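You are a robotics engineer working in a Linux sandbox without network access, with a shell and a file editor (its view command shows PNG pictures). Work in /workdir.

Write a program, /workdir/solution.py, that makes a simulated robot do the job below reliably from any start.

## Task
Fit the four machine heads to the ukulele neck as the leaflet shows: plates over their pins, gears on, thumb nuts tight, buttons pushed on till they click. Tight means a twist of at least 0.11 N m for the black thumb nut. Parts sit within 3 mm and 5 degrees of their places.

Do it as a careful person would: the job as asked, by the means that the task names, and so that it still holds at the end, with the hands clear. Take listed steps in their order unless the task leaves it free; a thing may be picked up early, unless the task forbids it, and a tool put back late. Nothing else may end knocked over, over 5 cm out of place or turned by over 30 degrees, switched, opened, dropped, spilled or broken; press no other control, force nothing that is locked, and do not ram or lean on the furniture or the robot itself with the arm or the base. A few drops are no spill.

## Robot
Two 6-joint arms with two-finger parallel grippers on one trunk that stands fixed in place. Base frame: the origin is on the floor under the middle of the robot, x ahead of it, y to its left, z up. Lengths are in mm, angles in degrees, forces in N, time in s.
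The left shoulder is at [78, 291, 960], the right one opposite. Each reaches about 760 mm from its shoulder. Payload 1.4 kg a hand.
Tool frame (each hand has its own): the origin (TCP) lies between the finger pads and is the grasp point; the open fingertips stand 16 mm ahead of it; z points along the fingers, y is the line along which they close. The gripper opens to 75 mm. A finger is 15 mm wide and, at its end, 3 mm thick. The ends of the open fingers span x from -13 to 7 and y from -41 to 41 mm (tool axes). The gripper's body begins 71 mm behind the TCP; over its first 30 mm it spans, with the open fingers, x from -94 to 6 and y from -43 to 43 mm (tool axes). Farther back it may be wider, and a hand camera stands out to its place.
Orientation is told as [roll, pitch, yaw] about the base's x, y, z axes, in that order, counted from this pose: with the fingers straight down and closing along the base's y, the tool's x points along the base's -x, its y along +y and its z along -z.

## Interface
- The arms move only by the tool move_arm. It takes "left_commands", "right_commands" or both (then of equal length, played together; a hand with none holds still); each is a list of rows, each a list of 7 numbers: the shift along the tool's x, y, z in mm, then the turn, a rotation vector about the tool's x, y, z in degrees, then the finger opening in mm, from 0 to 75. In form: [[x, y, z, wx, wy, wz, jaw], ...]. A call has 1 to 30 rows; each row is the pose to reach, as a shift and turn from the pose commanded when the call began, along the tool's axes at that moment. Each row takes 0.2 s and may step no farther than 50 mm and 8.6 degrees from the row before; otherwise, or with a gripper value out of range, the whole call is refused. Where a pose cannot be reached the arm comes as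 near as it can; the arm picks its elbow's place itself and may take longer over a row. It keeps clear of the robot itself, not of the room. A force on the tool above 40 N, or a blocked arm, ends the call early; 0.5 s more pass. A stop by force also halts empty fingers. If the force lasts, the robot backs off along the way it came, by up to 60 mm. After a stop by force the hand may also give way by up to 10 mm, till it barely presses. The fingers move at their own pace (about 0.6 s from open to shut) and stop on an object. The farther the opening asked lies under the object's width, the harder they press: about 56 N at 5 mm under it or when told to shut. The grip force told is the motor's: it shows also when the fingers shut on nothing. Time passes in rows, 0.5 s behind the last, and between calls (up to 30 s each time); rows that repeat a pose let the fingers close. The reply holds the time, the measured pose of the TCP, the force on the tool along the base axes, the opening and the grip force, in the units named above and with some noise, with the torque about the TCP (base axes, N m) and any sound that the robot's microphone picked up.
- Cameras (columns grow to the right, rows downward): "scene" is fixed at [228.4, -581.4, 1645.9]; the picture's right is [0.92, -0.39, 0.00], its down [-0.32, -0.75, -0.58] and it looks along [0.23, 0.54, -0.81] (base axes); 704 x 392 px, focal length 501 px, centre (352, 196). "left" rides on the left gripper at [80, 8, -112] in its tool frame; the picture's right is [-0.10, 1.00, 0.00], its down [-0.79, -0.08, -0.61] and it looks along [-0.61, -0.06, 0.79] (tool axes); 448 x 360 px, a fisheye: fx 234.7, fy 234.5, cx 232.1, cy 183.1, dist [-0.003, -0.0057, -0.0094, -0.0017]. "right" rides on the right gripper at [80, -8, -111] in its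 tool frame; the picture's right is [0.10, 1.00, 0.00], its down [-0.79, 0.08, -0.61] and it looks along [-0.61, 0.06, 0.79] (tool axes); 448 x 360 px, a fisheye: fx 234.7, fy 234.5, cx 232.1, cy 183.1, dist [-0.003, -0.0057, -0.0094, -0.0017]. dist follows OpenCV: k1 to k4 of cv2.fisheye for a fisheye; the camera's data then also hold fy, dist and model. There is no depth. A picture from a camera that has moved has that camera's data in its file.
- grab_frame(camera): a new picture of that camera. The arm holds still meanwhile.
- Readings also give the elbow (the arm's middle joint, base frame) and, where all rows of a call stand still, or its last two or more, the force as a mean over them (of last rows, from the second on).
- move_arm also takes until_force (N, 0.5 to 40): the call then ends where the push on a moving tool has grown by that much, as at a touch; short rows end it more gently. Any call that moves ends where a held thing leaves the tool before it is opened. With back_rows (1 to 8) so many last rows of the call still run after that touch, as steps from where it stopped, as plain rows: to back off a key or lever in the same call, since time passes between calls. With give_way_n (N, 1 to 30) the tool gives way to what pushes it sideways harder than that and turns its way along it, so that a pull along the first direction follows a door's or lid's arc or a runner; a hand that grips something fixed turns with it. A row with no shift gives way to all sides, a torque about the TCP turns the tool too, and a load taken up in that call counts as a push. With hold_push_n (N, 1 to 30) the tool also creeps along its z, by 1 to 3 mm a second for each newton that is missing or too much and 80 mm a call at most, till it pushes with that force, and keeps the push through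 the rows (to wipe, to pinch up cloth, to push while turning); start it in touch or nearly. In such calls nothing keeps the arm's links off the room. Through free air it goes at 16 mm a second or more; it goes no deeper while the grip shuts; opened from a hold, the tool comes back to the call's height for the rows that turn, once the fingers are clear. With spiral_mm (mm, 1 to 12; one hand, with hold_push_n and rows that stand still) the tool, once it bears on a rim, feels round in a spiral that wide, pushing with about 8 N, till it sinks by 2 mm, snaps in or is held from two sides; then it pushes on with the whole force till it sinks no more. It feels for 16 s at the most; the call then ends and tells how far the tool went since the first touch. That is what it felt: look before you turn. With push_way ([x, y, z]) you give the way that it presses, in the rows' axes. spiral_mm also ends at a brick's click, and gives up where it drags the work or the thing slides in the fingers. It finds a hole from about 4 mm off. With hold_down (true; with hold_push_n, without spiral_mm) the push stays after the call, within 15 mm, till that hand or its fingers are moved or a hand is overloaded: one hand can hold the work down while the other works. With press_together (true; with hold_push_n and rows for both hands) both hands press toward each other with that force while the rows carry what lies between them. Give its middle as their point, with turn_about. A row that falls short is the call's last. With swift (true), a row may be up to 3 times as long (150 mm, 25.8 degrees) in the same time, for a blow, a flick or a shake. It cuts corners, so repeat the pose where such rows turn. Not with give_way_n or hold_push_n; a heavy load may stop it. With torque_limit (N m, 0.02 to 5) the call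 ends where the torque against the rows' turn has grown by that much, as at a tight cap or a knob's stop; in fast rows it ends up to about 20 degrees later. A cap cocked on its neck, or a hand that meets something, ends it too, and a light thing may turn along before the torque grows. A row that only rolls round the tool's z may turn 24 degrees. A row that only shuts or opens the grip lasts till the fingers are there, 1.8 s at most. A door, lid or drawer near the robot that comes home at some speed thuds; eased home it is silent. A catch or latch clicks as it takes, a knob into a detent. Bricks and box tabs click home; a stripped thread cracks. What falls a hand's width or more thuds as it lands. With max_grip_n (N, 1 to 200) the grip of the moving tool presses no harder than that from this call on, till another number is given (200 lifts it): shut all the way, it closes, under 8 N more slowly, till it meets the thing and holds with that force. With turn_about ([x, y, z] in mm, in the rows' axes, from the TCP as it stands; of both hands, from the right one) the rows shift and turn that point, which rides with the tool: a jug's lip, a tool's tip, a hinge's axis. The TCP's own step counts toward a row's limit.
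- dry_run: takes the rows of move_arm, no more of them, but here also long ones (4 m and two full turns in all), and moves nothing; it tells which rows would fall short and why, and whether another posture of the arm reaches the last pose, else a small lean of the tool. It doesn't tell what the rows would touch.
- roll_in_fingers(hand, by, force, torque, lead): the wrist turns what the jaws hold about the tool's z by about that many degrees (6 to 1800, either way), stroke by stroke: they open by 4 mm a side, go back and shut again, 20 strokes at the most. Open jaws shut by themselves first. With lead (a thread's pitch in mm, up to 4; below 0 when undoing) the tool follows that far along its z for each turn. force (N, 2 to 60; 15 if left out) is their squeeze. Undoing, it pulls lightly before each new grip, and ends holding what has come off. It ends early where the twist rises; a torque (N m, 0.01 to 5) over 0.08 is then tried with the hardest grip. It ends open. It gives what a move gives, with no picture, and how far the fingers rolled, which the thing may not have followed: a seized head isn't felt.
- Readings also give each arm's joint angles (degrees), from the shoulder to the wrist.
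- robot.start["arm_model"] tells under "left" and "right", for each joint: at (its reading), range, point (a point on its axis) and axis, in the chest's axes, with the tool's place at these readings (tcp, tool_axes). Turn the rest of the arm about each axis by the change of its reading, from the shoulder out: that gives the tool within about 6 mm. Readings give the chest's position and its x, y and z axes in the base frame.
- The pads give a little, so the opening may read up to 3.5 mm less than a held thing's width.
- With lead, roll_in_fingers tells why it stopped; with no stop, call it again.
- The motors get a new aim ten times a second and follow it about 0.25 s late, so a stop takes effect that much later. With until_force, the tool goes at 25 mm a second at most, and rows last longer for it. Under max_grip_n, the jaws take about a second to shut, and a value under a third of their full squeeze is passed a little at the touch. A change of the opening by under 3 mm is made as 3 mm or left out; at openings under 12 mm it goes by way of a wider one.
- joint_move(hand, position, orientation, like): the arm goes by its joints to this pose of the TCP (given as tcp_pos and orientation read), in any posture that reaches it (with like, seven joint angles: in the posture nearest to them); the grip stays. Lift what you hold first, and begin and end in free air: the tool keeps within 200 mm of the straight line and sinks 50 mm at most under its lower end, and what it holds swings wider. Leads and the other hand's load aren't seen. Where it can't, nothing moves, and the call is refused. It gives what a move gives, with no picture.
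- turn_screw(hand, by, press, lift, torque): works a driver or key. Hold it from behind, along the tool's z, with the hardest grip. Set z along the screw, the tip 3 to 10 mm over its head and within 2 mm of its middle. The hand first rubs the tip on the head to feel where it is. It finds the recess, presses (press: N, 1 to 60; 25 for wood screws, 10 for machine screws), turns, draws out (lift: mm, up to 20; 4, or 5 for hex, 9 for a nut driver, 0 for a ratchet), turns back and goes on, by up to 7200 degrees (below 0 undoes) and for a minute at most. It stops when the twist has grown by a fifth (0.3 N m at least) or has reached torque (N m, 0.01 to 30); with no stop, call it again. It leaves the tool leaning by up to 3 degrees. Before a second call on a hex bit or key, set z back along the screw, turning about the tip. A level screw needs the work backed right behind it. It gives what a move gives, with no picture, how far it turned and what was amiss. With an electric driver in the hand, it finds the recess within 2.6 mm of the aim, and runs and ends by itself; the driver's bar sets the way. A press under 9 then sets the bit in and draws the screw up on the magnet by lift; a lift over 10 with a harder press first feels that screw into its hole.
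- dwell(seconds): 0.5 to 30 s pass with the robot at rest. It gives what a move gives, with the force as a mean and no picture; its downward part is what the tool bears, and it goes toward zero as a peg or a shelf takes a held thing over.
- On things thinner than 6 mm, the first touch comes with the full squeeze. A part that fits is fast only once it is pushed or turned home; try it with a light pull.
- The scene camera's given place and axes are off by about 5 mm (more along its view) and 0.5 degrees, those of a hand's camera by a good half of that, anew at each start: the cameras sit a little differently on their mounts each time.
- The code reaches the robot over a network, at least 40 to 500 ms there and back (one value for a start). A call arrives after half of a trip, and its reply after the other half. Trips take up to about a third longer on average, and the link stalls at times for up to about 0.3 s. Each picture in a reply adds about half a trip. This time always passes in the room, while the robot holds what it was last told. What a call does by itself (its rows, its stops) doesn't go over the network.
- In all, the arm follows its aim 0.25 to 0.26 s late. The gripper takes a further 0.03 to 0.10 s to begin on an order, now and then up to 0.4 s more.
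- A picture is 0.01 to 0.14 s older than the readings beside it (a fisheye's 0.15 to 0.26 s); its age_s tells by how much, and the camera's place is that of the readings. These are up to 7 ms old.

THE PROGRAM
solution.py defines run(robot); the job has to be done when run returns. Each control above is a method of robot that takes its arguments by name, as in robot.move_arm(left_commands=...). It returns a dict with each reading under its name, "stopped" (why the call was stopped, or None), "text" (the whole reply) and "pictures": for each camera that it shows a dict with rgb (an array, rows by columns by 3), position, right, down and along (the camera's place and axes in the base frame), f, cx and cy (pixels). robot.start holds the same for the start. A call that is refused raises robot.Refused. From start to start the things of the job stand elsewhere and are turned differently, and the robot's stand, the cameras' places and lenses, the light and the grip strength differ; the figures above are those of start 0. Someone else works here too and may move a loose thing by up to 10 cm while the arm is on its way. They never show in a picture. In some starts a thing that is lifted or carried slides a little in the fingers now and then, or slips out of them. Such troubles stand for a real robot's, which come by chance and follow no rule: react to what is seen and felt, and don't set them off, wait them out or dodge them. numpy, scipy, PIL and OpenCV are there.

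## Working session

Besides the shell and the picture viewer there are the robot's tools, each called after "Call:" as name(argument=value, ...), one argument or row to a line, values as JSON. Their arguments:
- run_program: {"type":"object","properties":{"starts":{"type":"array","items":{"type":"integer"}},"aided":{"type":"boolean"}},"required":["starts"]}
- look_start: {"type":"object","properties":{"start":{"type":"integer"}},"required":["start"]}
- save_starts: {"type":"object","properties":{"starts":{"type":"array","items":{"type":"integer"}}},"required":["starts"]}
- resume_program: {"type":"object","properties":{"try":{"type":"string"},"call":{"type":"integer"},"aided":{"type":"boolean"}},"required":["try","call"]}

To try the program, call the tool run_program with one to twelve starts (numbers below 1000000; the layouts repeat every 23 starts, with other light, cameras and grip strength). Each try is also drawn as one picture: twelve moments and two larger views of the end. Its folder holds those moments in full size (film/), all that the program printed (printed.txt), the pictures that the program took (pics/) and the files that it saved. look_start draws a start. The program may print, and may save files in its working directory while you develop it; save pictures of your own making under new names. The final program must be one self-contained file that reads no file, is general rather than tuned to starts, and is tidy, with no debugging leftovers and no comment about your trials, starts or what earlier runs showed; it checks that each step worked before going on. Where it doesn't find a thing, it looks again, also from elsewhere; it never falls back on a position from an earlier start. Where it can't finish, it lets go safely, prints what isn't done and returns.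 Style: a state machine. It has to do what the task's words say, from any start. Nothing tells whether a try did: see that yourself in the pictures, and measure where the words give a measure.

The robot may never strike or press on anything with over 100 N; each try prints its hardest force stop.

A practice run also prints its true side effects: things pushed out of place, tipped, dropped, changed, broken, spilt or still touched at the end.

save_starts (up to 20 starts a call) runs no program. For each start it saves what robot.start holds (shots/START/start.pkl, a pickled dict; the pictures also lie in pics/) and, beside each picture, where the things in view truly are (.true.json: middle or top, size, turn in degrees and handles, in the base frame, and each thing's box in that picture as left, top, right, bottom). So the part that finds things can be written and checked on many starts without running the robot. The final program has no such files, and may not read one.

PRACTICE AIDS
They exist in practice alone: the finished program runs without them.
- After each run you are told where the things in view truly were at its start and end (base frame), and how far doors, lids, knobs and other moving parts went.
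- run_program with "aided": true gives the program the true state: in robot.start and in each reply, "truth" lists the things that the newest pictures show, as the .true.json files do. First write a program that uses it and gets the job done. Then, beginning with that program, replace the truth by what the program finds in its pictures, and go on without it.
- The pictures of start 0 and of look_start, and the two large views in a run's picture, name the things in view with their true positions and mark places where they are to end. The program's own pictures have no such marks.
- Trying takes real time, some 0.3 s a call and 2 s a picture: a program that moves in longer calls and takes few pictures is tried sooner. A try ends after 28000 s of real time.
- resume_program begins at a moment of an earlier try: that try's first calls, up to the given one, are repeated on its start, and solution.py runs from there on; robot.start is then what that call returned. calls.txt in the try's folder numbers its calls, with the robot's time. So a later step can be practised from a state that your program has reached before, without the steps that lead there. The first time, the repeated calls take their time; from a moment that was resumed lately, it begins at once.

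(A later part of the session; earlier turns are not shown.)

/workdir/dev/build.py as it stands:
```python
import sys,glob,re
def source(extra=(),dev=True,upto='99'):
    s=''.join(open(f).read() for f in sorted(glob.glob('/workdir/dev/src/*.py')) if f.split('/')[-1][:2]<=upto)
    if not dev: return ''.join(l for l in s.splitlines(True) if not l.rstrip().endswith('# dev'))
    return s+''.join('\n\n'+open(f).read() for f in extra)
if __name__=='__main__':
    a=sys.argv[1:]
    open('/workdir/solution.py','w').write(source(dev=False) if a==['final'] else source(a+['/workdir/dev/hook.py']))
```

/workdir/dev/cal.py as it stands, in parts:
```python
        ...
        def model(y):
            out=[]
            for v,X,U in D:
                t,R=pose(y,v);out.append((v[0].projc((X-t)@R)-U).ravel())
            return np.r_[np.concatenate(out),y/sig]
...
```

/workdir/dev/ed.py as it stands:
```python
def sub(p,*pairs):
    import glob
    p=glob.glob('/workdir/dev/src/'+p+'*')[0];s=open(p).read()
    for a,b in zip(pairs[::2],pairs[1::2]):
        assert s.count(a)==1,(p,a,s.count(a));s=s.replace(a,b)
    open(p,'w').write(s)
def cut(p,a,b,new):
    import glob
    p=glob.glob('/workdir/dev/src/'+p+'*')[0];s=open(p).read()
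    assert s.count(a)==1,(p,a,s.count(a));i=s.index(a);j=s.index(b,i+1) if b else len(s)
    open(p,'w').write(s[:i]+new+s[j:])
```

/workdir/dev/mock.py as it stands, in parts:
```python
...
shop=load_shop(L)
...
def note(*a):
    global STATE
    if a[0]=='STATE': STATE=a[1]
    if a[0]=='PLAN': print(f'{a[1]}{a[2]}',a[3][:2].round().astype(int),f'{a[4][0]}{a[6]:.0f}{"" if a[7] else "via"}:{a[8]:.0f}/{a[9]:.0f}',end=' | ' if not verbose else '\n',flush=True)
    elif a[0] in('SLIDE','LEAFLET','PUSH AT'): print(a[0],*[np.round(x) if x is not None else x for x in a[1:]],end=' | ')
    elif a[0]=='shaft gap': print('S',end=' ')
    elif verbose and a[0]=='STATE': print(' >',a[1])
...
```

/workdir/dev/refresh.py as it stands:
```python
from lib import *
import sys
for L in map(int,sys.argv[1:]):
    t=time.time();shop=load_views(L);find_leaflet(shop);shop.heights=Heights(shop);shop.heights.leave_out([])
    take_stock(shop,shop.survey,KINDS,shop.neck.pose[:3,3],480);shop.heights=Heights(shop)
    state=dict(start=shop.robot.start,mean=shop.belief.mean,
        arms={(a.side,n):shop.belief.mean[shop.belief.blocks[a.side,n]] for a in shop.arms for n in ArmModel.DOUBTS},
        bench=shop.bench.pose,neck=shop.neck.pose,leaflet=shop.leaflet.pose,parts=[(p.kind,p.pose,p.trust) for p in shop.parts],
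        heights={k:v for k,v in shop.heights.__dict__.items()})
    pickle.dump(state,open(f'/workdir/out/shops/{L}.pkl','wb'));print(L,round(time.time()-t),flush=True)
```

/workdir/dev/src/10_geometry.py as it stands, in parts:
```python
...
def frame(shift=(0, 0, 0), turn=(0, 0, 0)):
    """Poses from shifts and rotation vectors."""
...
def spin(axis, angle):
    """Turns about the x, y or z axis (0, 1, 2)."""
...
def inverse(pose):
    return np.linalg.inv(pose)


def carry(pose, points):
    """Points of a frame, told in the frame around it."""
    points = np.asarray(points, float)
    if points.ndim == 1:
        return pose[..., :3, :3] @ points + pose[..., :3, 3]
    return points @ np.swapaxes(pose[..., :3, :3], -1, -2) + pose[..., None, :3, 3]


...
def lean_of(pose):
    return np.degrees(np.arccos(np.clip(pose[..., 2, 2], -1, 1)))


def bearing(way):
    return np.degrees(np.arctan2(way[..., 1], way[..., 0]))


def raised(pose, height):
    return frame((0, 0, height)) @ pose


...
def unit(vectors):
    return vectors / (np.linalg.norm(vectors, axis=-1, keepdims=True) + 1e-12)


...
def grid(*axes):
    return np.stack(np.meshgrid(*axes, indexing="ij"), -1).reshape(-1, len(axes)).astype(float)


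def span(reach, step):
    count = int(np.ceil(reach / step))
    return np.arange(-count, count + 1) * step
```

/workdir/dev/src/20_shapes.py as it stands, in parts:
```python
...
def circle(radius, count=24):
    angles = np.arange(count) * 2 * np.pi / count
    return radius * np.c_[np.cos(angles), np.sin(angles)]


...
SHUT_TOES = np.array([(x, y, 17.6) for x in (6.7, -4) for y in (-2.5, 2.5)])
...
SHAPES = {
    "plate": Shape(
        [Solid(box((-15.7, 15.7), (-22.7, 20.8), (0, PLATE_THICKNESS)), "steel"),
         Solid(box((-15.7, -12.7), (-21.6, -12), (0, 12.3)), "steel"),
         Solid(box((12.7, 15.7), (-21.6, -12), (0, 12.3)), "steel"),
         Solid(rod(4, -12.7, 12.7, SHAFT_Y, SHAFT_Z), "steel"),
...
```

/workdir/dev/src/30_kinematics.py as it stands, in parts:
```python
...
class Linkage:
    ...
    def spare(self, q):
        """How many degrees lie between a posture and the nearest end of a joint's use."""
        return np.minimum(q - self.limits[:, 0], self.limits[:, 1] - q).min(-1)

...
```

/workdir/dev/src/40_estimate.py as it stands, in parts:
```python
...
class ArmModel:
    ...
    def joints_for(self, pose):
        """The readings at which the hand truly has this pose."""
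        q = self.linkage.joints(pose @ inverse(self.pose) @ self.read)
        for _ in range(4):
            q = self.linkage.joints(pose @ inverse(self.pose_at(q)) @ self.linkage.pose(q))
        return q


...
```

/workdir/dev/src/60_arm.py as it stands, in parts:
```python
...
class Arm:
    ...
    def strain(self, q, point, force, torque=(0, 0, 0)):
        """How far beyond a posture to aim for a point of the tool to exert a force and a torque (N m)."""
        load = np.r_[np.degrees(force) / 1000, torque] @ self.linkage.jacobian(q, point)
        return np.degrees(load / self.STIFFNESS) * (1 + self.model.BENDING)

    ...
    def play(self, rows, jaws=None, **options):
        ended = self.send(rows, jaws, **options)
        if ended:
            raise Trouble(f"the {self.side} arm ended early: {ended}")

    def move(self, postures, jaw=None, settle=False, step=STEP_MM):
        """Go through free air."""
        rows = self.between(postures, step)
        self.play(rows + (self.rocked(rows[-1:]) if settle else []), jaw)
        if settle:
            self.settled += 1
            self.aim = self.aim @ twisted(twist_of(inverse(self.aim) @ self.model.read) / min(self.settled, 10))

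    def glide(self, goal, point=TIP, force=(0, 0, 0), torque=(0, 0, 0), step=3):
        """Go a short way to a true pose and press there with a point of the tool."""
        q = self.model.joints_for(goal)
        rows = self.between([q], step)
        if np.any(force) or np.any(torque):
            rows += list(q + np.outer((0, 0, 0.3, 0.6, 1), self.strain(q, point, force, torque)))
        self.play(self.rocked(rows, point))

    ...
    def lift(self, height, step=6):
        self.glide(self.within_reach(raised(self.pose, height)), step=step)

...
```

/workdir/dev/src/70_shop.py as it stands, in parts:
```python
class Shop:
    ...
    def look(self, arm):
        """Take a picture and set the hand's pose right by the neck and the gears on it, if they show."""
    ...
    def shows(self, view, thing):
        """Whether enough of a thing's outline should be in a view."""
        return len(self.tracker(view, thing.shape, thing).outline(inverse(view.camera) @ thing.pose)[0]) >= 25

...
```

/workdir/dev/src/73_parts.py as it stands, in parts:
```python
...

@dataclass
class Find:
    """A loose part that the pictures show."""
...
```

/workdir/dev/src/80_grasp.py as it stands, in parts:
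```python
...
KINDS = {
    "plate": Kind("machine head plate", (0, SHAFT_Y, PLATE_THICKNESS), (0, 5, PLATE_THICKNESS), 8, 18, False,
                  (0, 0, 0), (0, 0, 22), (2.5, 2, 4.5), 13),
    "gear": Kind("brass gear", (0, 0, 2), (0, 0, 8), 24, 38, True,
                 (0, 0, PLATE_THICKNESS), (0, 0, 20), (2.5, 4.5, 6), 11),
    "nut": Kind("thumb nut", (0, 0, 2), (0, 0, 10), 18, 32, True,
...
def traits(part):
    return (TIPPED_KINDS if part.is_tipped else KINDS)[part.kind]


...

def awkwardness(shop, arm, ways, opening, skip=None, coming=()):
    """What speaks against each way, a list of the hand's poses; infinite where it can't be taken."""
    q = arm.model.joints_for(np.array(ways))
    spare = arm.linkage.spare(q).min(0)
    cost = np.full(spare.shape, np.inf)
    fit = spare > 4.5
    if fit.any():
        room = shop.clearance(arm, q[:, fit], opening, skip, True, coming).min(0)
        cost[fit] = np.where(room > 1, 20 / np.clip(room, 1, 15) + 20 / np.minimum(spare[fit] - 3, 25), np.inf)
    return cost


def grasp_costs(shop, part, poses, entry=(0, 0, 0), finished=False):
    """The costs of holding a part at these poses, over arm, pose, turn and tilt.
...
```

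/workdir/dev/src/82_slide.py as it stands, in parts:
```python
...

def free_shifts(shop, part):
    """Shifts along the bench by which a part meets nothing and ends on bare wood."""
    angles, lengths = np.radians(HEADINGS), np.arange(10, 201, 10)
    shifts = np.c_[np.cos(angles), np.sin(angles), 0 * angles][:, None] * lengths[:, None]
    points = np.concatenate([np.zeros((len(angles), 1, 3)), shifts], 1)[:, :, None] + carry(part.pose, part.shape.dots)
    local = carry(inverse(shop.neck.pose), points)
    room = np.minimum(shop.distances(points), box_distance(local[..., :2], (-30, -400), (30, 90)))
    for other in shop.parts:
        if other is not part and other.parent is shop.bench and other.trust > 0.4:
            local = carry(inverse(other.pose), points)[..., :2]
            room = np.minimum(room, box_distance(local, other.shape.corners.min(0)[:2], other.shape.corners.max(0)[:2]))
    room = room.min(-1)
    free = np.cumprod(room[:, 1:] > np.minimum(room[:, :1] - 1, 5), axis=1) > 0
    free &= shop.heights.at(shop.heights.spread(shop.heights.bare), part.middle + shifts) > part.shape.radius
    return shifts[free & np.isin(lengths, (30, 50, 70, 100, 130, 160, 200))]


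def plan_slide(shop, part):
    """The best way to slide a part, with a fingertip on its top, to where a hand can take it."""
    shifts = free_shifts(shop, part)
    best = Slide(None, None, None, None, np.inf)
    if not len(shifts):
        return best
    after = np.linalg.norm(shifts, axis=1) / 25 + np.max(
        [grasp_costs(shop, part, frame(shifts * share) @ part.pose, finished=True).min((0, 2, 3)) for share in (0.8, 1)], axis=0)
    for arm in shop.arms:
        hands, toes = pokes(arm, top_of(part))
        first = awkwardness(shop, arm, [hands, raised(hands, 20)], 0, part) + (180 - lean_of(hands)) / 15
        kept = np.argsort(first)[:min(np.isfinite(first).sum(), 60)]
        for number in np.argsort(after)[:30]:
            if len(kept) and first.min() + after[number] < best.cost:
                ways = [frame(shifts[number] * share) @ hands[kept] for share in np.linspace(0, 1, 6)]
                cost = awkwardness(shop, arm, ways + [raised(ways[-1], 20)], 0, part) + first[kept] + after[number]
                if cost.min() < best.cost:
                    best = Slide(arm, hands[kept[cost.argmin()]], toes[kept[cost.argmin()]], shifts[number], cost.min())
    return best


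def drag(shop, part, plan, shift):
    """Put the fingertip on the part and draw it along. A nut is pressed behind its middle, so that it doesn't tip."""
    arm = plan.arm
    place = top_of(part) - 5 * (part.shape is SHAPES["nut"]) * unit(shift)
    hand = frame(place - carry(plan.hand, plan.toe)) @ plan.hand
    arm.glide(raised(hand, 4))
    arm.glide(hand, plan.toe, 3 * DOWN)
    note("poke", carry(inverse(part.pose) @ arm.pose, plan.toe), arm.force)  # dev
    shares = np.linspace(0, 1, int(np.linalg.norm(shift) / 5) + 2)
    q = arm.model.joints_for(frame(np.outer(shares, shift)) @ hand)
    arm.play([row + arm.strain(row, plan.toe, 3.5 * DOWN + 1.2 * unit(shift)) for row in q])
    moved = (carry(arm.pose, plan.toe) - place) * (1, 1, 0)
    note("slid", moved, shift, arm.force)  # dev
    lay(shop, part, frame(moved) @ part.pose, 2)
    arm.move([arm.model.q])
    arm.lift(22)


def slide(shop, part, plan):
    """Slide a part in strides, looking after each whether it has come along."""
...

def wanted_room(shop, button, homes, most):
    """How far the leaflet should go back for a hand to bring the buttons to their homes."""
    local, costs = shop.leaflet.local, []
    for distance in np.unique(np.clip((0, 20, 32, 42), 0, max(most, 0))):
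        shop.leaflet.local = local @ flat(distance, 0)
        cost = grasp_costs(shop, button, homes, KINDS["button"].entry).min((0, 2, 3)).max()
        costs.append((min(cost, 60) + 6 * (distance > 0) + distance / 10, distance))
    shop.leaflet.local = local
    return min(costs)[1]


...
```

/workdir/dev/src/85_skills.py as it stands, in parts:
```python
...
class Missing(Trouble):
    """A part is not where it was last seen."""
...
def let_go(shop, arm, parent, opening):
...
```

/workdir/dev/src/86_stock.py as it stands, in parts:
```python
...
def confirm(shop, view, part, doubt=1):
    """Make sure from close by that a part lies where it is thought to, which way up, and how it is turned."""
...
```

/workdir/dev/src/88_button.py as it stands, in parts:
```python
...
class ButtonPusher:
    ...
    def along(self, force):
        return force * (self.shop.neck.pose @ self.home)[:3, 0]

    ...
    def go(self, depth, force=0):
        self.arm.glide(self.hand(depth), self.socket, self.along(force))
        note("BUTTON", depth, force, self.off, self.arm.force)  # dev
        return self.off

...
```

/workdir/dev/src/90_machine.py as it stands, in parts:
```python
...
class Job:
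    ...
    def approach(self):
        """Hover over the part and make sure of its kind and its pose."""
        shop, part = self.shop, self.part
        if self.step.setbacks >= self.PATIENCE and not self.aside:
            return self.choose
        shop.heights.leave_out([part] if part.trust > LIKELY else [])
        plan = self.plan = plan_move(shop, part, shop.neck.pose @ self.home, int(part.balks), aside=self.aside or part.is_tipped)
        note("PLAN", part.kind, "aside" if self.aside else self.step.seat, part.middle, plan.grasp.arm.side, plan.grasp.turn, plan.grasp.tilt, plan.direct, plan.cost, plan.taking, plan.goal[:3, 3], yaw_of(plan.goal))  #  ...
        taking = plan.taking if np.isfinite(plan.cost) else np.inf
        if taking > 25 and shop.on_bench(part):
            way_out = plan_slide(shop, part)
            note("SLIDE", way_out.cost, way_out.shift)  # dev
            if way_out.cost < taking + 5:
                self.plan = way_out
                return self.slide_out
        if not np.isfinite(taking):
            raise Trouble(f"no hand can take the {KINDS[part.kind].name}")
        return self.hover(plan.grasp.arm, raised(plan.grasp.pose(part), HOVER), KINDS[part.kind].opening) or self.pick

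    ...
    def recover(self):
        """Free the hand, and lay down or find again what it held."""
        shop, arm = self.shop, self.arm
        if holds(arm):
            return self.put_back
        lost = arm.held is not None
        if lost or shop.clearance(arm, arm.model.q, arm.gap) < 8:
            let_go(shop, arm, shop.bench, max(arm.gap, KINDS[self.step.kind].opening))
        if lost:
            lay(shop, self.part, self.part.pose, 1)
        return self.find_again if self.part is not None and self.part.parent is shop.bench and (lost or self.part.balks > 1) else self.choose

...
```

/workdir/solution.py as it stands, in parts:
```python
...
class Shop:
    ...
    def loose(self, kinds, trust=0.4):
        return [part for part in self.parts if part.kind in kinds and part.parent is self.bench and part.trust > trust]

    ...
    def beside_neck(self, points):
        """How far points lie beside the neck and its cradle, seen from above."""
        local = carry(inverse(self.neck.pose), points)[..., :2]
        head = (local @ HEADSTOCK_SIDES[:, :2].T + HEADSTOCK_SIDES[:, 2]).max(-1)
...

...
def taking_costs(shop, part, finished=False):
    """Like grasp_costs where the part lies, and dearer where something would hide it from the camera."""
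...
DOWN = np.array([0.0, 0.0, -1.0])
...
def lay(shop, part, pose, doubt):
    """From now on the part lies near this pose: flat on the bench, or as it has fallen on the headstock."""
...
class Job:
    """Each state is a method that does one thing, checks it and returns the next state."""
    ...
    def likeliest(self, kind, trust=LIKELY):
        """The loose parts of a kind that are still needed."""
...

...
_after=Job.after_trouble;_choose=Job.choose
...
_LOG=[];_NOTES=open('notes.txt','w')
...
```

View /workdir/out/m.png

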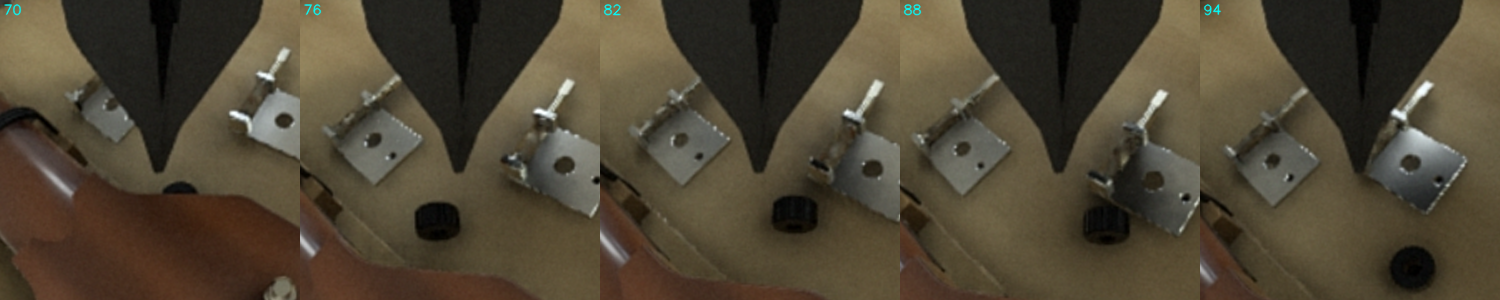

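```bash
cd /workdir; mkdir -p bak; cp -r dev/src bak/src_pre_slide; cat > /tmp/e.py <<'E'
import sys; sys.path.insert(0,'/workdir/dev')
from ed import *
sub('80','''def awkwardness(shop, arm, ways, opening, skip=None, coming=()):
    """What speaks against each way, a list of the hand's poses; infinite where it can't be taken."""''',
'''def awkwardness(shop, arm, ways, opening, skip=None, coming=(), least=1):
    """What speaks against each way, a list of the hand's poses; infinite where it leaves less than the least room."""''',
'''        cost[fit] = np.where(room > 1, 20 / np.clip(room, 1, 15) + 20 / np.minimum(spare[fit] - 3, 25), np.inf)''',
'''        tightness = 20 / np.clip(room, 1, 15) + 5 * np.maximum(1 - room, 0)
        cost[fit] = np.where(room > least, tightness + 20 / np.minimum(spare[fit] - 3, 25), np.inf)''')
cut('82','@dataclass\nclass Slide','def free_shifts','''TOEHOLD = 6.3  # how far beside the middle of a part's top a fingertip may press


@dataclass
class Slide:
    """An arm's pose with a fingertip on a part's top, that point of the tool, where it presses, and the way to go."""
    arm: Arm = None
    hand: np.ndarray = None
    toe: np.ndarray = None
    aside: np.ndarray = None
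    shift: np.ndarray = None
    cost: float = np.inf


def top_of(part):
    return carry(part.pose, traits(part).top)


def pokes(arm, place):
    """The shut hand in all manner of attitudes with its lowest corner at a place, and those corners."""
    options = grid(np.arange(-50, 71, 4), span(45, 9), span(108, 18))
    hands = spin(2, bearing(place - arm.linkage.foot)) @ spin(1, 180 - options[:, 0]) @ spin(0, options[:, 1]) @ spin(2, options[:, 2])
    toes = SHUT_TOES[carry(hands, SHUT_TOES)[..., 2].argmin(1)]
    return frame(place) @ hands @ frame(-toes), toes


def toehold_costs(part, aside, shifts):
    """What speaks against pressing a part there for each shift. A nut tips unless it is pressed behind its hole."""
    if part.shape is SHAPES["nut"]:
        return 1.5 * (TOEHOLD + unit(shifts) @ aside) if aside.any() else np.full(len(shifts), 14.0)
    return np.full(len(shifts), np.linalg.norm(aside) * (5 if part.is_tipped else 0.6))


''')
cut('82','def plan_slide','def wanted_room','''def plan_slide(shop, part):
    """The best way to slide a part, with a fingertip on its top, to where a hand can take it. The finger may graze."""
    def hindrance(arm, ways):
        return awkwardness(shop, arm, ways + [raised(ways[-1], 20)], 0, part, least=-3)

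    shifts, best = free_shifts(shop, part), Slide()
    if not len(shifts):
        return best
    onward = np.linalg.norm(shifts, axis=1) / 25 + np.max(
        [grasp_costs(shop, part, frame(shifts * share) @ part.pose, finished=True).min((0, 2, 3)) for share in (0.8, 1)], axis=0)
    toeholds = [(aside, onward + toehold_costs(part, aside, shifts)) for aside in np.pad(circle(TOEHOLD, 8), ((1, 0), (0, 1)))]
    for (aside, after), arm in itertools.product(sorted(toeholds, key=lambda toehold: toehold[1].min()), shop.arms):
        if after.min() + 5 > best.cost:
            break
        hands, toes = pokes(arm, top_of(part) + aside)
        first = hindrance(arm, [hands]) + (180 - lean_of(hands)) / 15
        kept = np.argsort(first)[:min(np.isfinite(first).sum(), 40)]
        for number in np.argsort(after)[:20]:
            if len(kept) and 1.5 * first.min() + after[number] < best.cost:
                ways = [frame(shifts[number] * share) @ hands[kept] for share in np.linspace(0, 1, 6)]
                cost = hindrance(arm, ways) + first[kept] + after[number]
                if cost.min() < best.cost:
                    best = Slide(arm, hands[kept[cost.argmin()]], toes[kept[cost.argmin()]], aside, shifts[number], cost.min())
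    return best


def drag(shop, part, plan, shift):
    """Put the fingertip on the part and draw it along."""
    arm, place = plan.arm, top_of(part) + plan.aside
    hand = frame(place - carry(plan.hand, plan.toe)) @ plan.hand
    for height in (8, 3):
        arm.glide(raised(hand, height), plan.toe)
    arm.glide(hand, plan.toe, 3 * DOWN)
    toe = carry(inverse(part.pose) @ arm.pose, plan.toe)
    note("poke", toe, plan.aside, arm.force)  # dev
    missed = toe[2] < traits(part).top[2] - 6
    if not missed:
        place, shares = carry(arm.pose, plan.toe), np.linspace(0, 1, int(np.linalg.norm(shift) / 5) + 2)
        q = arm.model.joints_for(frame(np.outer(shares, shift)) @ hand)
        arm.play([row + arm.strain(row, plan.toe, 3.5 * DOWN + 1.2 * unit(shift)) for row in q])
        moved = (carry(arm.pose, plan.toe) - place) * (1, 1, 0)
        note("slid", moved, shift, arm.force)  # dev
        lay(shop, part, frame(moved) @ part.pose, 2)
        arm.move([arm.model.q])
    arm.lift(22)
    if missed:
        raise Missing(f"the fingertip finds no {KINDS[part.kind].name}")


def slide(shop, part, plan):
    """Slide a part in strides, looking after each whether it has come along."""
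    goal, stride, shape = part.middle + plan.shift, 35 if part.kind == "nut" else 70, part.shape
    for _ in range(int(np.linalg.norm(plan.shift) / stride) + 3):
        left = (goal - part.middle) * (1, 1, 0)
        if np.linalg.norm(left) < 10 or part.shape is not shape or unit(left) @ unit(plan.shift) < 0.7:
            break
        drag(shop, part, plan, unit(left) * min(np.linalg.norm(left), stride))
        view, part.is_shy = shop.look(plan.arm), False
        if shop.shows(view, part) and not confirm(shop, view, part, 3):
            raise Missing(f"the {KINDS[part.kind].name} has not come along")


''')
sub('90','''            let_go(shop, arm, shop.bench, max(arm.gap, KINDS[self.step.kind].opening))''',
'''            let_go(shop, arm, shop.bench, max(arm.gap, KINDS[self.step.kind].opening) if arm.gap > 1.5 else 6)''',
'''note("SLIDE", way_out.cost, way_out.shift)''','''note("SLIDE", way_out.cost, way_out.shift, way_out.aside)''')
E
python3 /tmp/e.py; grep -n "is_shy" dev/src/*.py | head; time (for L in 0 10; do python3 dev/mock.py $L > out/mock/$L.txt 2>&1 & done; wait); cut -c1-900 out/mock/0.txt out/mock/10.txt
```

```text
dev/src/40_estimate.py:61:        self.trust, self.is_shy, self.balks = 1.0, False, 0
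dev/src/82_slide.py:112:        view, part.is_shy = shop.look(plan.arm), False
dev/src/85_skills.py:63:    if not seen and shop.shows(view, part) and not part.is_shy:
dev/src/86_stock.py:65:        return part.is_shy
dev/src/86_stock.py:67:        return shop.measure(view, part, 0.4) or part.is_shy
dev/src/86_stock.py:74:    return find.support > (0.35 * (part.kind != "gear") if seen else 0.6) or part.is_shy
dev/src/90_machine.py:185:            other.is_shy = np.linalg.norm(other.middle - place) < 8 and other.trust > 0.6
LAYOUT 0
buttonaside [465  74] r40via:19/6 | plateaside [454  -1] r35via:20/5 | gearaside [ 593 -110] l-30:inf/inf | SLIDE 21.0 [ 18. -68.   0.] [0. 0. 0.] | gearaside [ 611 -178] r25via:30/15 | nutaside [597  26] l-30:inf/inf | SLIDE 39.0 [  0. 130.   0.] [ 4. -4.  0.] | plate0 [412 -91] l25:8/4 | plate1 [ 458 -233] r20:7/3 | plate2 [ 390 -167] r10via:16/2 | plate2 [ 399 -108] l20:7/3 | plate3 [342 -30] r10via:18/2 | plate3 [348 -36] l30:9/4 | gear0 [422 146] l15:6/3 | gear1 [312  37] r20:7/3 | gear2 [667 248] l35:9/5 | gear3 [321  87] r35:10/4 | nut0 [600 203] l20:6/3 | S nut1 [564 142] l20:8/4 | S nut2 [507 121] l40:11/6 | S nut3 [597 156] l30:8/4 | S button0 [470 194] l10:5/2 | button1 [371  42] r10:5/2 | button2 [411  87] l35:10/5 | button3 [365 121] l10via:20/2 | button3 [327 -15] r45:12/5 | All four machine heads are fitted.
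sim 2230 cpu 48
LAYOUT 10
nutaside [463 -85] l-30:inf/inf | SLIDE 16.0 [-15.  26.   0.] [-0. -6.  0.] | plate0 [388 -75] l15:6/3 | plate1 [ 343 -181] r5:9/4 | plate2 [ 426 -157] r20via:17/4 | plate2 [ 393 -105] l15:6/3 | plate3 [ 394 -349] r35via:21/5 | plate3 [ 393 -105] l25:8/4 | gear0 [384 231] l10:5/2 | gear1 [286 127] r10:5/2 | gear2 [418 102] l20:6/3 | gear3 [410  -7] r25:8/4 | nut0 [407 157] l10:5/2 | S nut1 [311 212] l15:6/3 | S nut2 [585 202] l25:8/5 | S nut3 [448 -59] l-20:14/6 | S button0 [458 199] l10:5/2 | button1 [323 -67] r10:5/2 | button2 [326   8] r45:13/5 | button3 [348 146] l10via:18/2 | button3 [294 -12] r35:10/4 | All four machine heads are fitted.
sim 1970 cpu 41
real	0m48.741s
user	1m27.300s
sys	0m1.438s
```

```bash
cd /workdir; cat > dev/x_slide.py <<'E'
_choose=Job.choose;_toe=toehold_costs;_after=Job.after_trouble
_todo=[6.3,0,6.3,None,-6.3,4.45]
def after_trouble(self,state):
    self.n=getattr(self,'n',0)+1
    return self.report if self.n>8 else _after(self,state)
def choose(self):
    global toehold_costs
    shop=self.shop
    if _LOG[-1][2].get('t',0)>1500: return self.finish
    nxt=_choose(self)
    if nxt==self.make_room or self.aside: return nxt
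    self.aside=True;self.step=self.steps['nut',0]
    tipped=[p for p in shop.loose(KINDS,.55) if p.is_tipped and p.balks<4]
    if tipped:
        self.part=tipped[0];note('X right it');return self.approach
    if not _todo: return self.finish
    d=_todo.pop(0)
    nuts=[p for p in self.likeliest('nut') if not p.is_tipped]
    self.part=part=min(nuts,key=lambda p:taking_costs(shop,p).min()-min(shop.beside_neck(p.middle),90)/20+3*p.balks)
    def costs(part,aside,shifts):
        c=10*np.abs(np.linalg.norm(shifts,axis=1)-50)
        if d is None: return c+(100 if aside.any() else 0)
        return c+5*np.abs(-unit(shifts)@aside-d)+(0 if aside.any() else 100)
    toehold_costs=costs;self.plan=plan_slide(shop,part);toehold_costs=_toe
    note('X slide',d,part.middle,self.plan.shift,self.plan.aside,self.plan.cost)
    part.balks=0
    return self.slide_out if self.plan.arm else self.choose
Job.choose=choose;Job.after_trouble=after_trouble
E
python3 dev/build.py dev/x_slide.py; python3 -c "import ast;ast.parse(open('solution.py').read())"; (python3 dev/refresh.py 8 14 > out/a.txt 2>&1; python3 dev/t1.py > out/b.txt 2>&1) &
```

```text
(no output)
```

Call:
run_program(
  starts=[46,56,51,58],
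  aided=true,
)

```text
start 46: the program ran to its end; ended at 1063 s after 326 calls; force stops 1, the hardest at 40 N; side effects: none; picture: runs/030_start46/film.png
truly, at the start (base frame, mm): machine head middle [460.0, -7.0, 746.0], turned -80.0 degrees; brass gear middle [596.0, -118.0, 744.0], turned 20.0 degrees; machine head middle [416.0, -94.0, 746.0], turned -85.0 degrees; brass gear middle [430.0, 139.0, 744.0], turned 40.0 degrees; machine head middle [391.0, -170.0, 746.0], turned -99.0 degrees; brass gear middle [319.0, 33.0, 744.0], turned -169.0 degrees; machine head middle [460.0, -239.0, 746.0], turned -95.0 degrees; brass gear middle [682.0, 237.0, 744.0], turned 16.0 degrees; tuning button middle [480.0, 186.0, 744.0], turned -77.0 degrees; black thumb nut middle [612.0, 193.0, 745.0], turned -126.0 degrees; tuning button middle [373.0, 116.0, 744.0], turned -91.0 degrees; black thumb nut middle [574.0, 133.0, 745.0], turned -55.0 degrees; tuning button middle [473.0, 68.0, 744.0], turned -105.0 degrees; black thumb nut middle [515.0, 114.0, 745.0], turned -21.0 degrees; tuning button middle [377.0, 37.0, 744.0], turned -64.0 degrees; lamp jewel middle [402.0, 280.0, 751.0], turned -90.0 degrees
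truly, at the end (base frame, mm): machine head middle [349.0, -31.0, 746.0], turned -92.0 degrees; brass gear middle [412.0, 79.0, 744.0], turned 18.0 degrees; machine head middle [416.0, -94.0, 746.0], turned -85.0 degrees; brass gear middle [430.0, 139.0, 744.0], turned 40.0 degrees; machine head middle [391.0, -170.0, 746.0], turned -99.0 degrees; brass gear middle [319.0, 33.0, 744.0], turned -169.0 degrees; machine head middle [460.0, -239.0, 746.0], turned -95.0 degrees; brass gear middle [682.0, 237.0, 744.0], turned 16.0 degrees; tuning button middle [480.0, 186.0, 744.0], turned -77.0 degrees; black thumb nut middle [454.0, 233.0, 745.0], turned 23.0 degrees; tuning button middle [373.0, 116.0, 744.0], turned -91.0 degrees; black thumb nut middle [572.0, 134.0, 745.0], turned -54.0 degrees; tuning button middle [473.0, 68.0, 744.0], turned -105.0 degrees; black thumb nut middle [514.0, 115.0, 745.0], turned -23.0 degrees; tuning button middle [377.0, 37.0, 744.0], turned -64.0 degrees; fuse cap middle [402.0, 338.0, 749.0], turned -90.0 degrees
slide_out: the left arm ended early: stopped in row 19 (left hand): the force on the tool passed its limit at 40 N (the readings are from after the stop); the commanded pose is now the measured one
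slide_out: the thumb nut has not come along
slide_out: the thumb nut has not come along
slide_out: the thumb nut has not come along
slide_out: the thumb nut has not come along
Not done: machine head plate 1, machine head plate 2, machine head plate 3, machine head plate 4, brass gear 1, brass gear 2, brass gear 3, brass gear 4, thumb nut 1, thumb nut 2, thumb nut 3, thumb nut 4, tuning button 1, tuning button 2, tuning button 3, tuning button 4
cpu 222

start 56: the program ran to its end; ended at 864 s after 242 calls; force stops 0; side effects: none; picture: runs/030_start56/film.png
truly, at the start (base frame, mm): machine head middle [381.0, -74.0, 746.0], turned -85.0 degrees; brass gear middle [378.0, 227.0, 744.0], turned 140.0 degrees; machine head middle [419.0, -157.0, 746.0], turned -93.0 degrees; brass gear middle [278.0, 124.0, 744.0], turned 178.0 degrees; machine head middle [337.0, -181.0, 746.0], turned -77.0 degrees; brass gear middle [403.0, -9.0, 744.0], turned 122.0 degrees; machine head middle [386.0, -350.0, 746.0], turned -133.0 degrees; brass gear middle [410.0, 99.0, 744.0], turned 14.0 degrees; black thumb nut middle [455.0, -86.0, 745.0], turned -65.0 degrees; tuning button middle [453.0, 195.0, 744.0], turned -109.0 degrees; black thumb nut middle [579.0, 199.0, 745.0], turned -13.0 degrees; tuning button middle [341.0, 144.0, 744.0], turned -112.0 degrees; black thumb nut middle [304.0, 209.0, 745.0], turned 130.0 degrees; tuning button middle [317.0, -68.0, 744.0], turned -66.0 degrees; black thumb nut middle [399.0, 154.0, 745.0], turned -34.0 degrees; tuning button middle [318.0, 7.0, 744.0], turned -59.0 degrees
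truly, at the end (base frame, mm): machine head middle [381.0, -74.0, 746.0], turned -85.0 degrees; brass gear middle [378.0, 227.0, 744.0], turned 140.0 degrees; machine head middle [419.0, -157.0, 746.0], turned -93.0 degrees; brass gear middle [278.0, 124.0, 744.0], turned 178.0 degrees; machine head middle [337.0, -181.0, 746.0], turned -77.0 degrees; brass gear middle [403.0, -9.0, 744.0], turned 122.0 degrees; machine head middle [386.0, -350.0, 746.0], turned -133.0 degrees; brass gear middle [410.0, 99.0, 744.0], turned 14.0 degrees; black thumb nut middle [453.0, -84.0, 745.0], turned -64.0 degrees; tuning button middle [453.0, 195.0, 744.0], turned -109.0 degrees; black thumb nut middle [459.0, 152.0, 745.0], turned 9.0 degrees; tuning button middle [341.0, 144.0, 744.0], turned -112.0 degrees; black thumb nut middle [300.0, 203.0, 745.0], turned 128.0 degrees; tuning button middle [317.0, -68.0, 744.0], turned -66.0 degrees; black thumb nut middle [398.0, 156.0, 745.0], turned -34.0 degrees; tuning button middle [318.0, 7.0, 744.0], turned -59.0 degrees
slide_out: the thumb nut has not come along
slide_out: the thumb nut has not come along
slide_out: the thumb nut has not come along
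Not done: machine head plate 1, machine head plate 2, machine head plate 3, machine head plate 4, brass gear 1, brass gear 2, brass gear 3, brass gear 4, thumb nut 1, thumb nut 2, thumb nut 3, thumb nut 4, tuning button 1, tuning button 2, tuning button 3, tuning button 4
cpu 200

start 51: the program ran to its end; ended at 768 s after 240 calls; force stops 0; side effects: none; picture: runs/030_start51/film.png
truly, at the start (base frame, mm): machine head middle [402.0, -129.0, 746.0], turned -80.0 degrees; brass gear middle [442.0, 82.0, 744.0], turned 167.0 degrees; machine head middle [412.0, -198.0, 746.0], turned -98.0 degrees; brass gear middle [542.0, 181.0, 744.0], turned 44.0 degrees; machine head middle [470.0, -276.0, 746.0], turned -74.0 degrees; brass gear middle [323.0, -77.0, 744.0], turned -177.0 degrees; machine head middle [362.0, -348.0, 746.0], turned -106.0 degrees; brass gear middle [345.0, -219.0, 744.0], turned 4.0 degrees; black thumb nut middle [558.0, 242.0, 745.0], turned -59.0 degrees; tuning button middle [411.0, 130.0, 744.0], turned -89.0 degrees; black thumb nut middle [469.0, 130.0, 745.0], turned 45.0 degrees; tuning button middle [443.0, 16.0, 744.0], turned -102.0 degrees; black thumb nut middle [613.0, -60.0, 745.0], turned -105.0 degrees; tuning button middle [342.0, 9.0, 744.0], turned -117.0 degrees; black thumb nut middle [608.0, 138.0, 745.0], turned 107.0 degrees; tuning button middle [407.0, -53.0, 744.0], turned -89.0 degrees
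truly, at the end (base frame, mm): machine head middle [402.0, -129.0, 746.0], turned -80.0 degrees; brass gear middle [442.0, 82.0, 744.0], turned 167.0 degrees; machine head middle [412.0, -198.0, 746.0], turned -98.0 degrees; brass gear middle [542.0, 181.0, 744.0], turned 44.0 degrees; machine head middle [470.0, -276.0, 746.0], turned -74.0 degrees; brass gear middle [323.0, -77.0, 744.0], turned -177.0 degrees; machine head middle [362.0, -348.0, 746.0], turned -106.0 degrees; brass gear middle [345.0, -219.0, 744.0], turned 4.0 degrees; black thumb nut middle [558.0, 242.0, 745.0], turned -59.0 degrees; tuning button middle [411.0, 130.0, 744.0], turned -89.0 degrees; black thumb nut middle [371.0, 171.0, 745.0], turned -68.0 degrees; tuning button middle [443.0, 16.0, 744.0], turned -102.0 degrees; black thumb nut middle [615.0, -119.0, 745.0], turned -92.0 degrees; tuning button middle [342.0, 9.0, 744.0], turned -117.0 degrees; black thumb nut middle [592.0, 140.0, 748.0], turned 80.0 degrees; tuning button middle [407.0, -53.0, 744.0], turned -89.0 degrees
slide_out: the fingertip finds no thumb nut
slide_out: the thumb nut has not come along
slide_out: the fingertip finds no thumb nut
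Not done: machine head plate 1, machine head plate 2, machine head plate 3, machine head plate 4, brass gear 1, brass gear 2, brass gear 3, brass gear 4, thumb nut 1, thumb nut 2, thumb nut 3, thumb nut 4, tuning button 1, tuning button 2, tuning button 3, tuning button 4
cpu 196

start 58: the program ran to its end; ended at 1305 s after 370 calls; force stops 1, the hardest at 40 N; side effects: none; picture: runs/030_start58/film.png
truly, at the start (base frame, mm): machine head middle [416.0, -32.0, 746.0], turned -86.0 degrees; brass gear middle [461.0, 77.0, 744.0], turned -16.0 degrees; machine head middle [354.0, -208.0, 746.0], turned -97.0 degrees; brass gear middle [541.0, 152.0, 744.0], turned 9.0 degrees; machine head middle [351.0, -272.0, 746.0], turned -91.0 degrees; brass gear middle [273.0, -131.0, 744.0], turned -163.0 degrees; machine head middle [436.0, -367.0, 746.0], turned -90.0 degrees; brass gear middle [679.0, 145.0, 744.0], turned -61.0 degrees; tuning button middle [303.0, 129.0, 744.0], turned -81.0 degrees; black thumb nut middle [275.0, 72.0, 745.0], turned 83.0 degrees; tuning button middle [407.0, 75.0, 744.0], turned -88.0 degrees; black thumb nut middle [635.0, 139.0, 745.0], turned -90.0 degrees; tuning button middle [435.0, 27.0, 744.0], turned -88.0 degrees; black thumb nut middle [528.0, 90.0, 745.0], turned 149.0 degrees; tuning button middle [339.0, -45.0, 744.0], turned -75.0 degrees; lamp jewel middle [352.0, 230.0, 751.0], turned -90.0 degrees
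truly, at the end (base frame, mm): machine head middle [375.0, -116.0, 746.0], turned 0.0 degrees; brass gear middle [461.0, 77.0, 744.0], turned -16.0 degrees; machine head middle [354.0, -208.0, 746.0], turned -97.0 degrees; brass gear middle [541.0, 152.0, 744.0], turned 9.0 degrees; machine head middle [351.0, -272.0, 746.0], turned -91.0 degrees; brass gear middle [273.0, -131.0, 744.0], turned -163.0 degrees; machine head middle [436.0, -367.0, 746.0], turned -90.0 degrees; brass gear middle [679.0, 145.0, 744.0], turned -61.0 degrees; tuning button middle [303.0, 129.0, 744.0], turned -81.0 degrees; black thumb nut middle [317.0, 58.0, 745.0], turned 102.0 degrees; tuning button middle [407.0, 75.0, 744.0], turned -88.0 degrees; black thumb nut middle [585.0, 135.0, 748.0], turned -59.0 degrees; tuning button middle [306.0, 16.0, 744.0], turned -31.0 degrees; black thumb nut middle [360.0, 94.0, 745.0], turned -143.0 degrees; tuning button middle [339.0, -45.0, 744.0], turned -75.0 degrees; fuse cap middle [352.0, 288.0, 749.0], turned -90.0 degrees
slide_out: the thumb nut has not come along
slide_out: the left arm ended early: stopped in row 7 (left hand): the force on the tool passed its limit at 40 N (the readings are from after the stop); the commanded pose is now the measured one
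Not done: machine head plate 1, machine head plate 2, machine head plate 3, machine head plate 4, brass gear 1, brass gear 2, brass gear 3, brass gear 4, thumb nut 1, thumb nut 2, thumb nut 3, thumb nut 4, tuning button 1, tuning button 2, tuning button 3, tuning button 4
cpu 266
```

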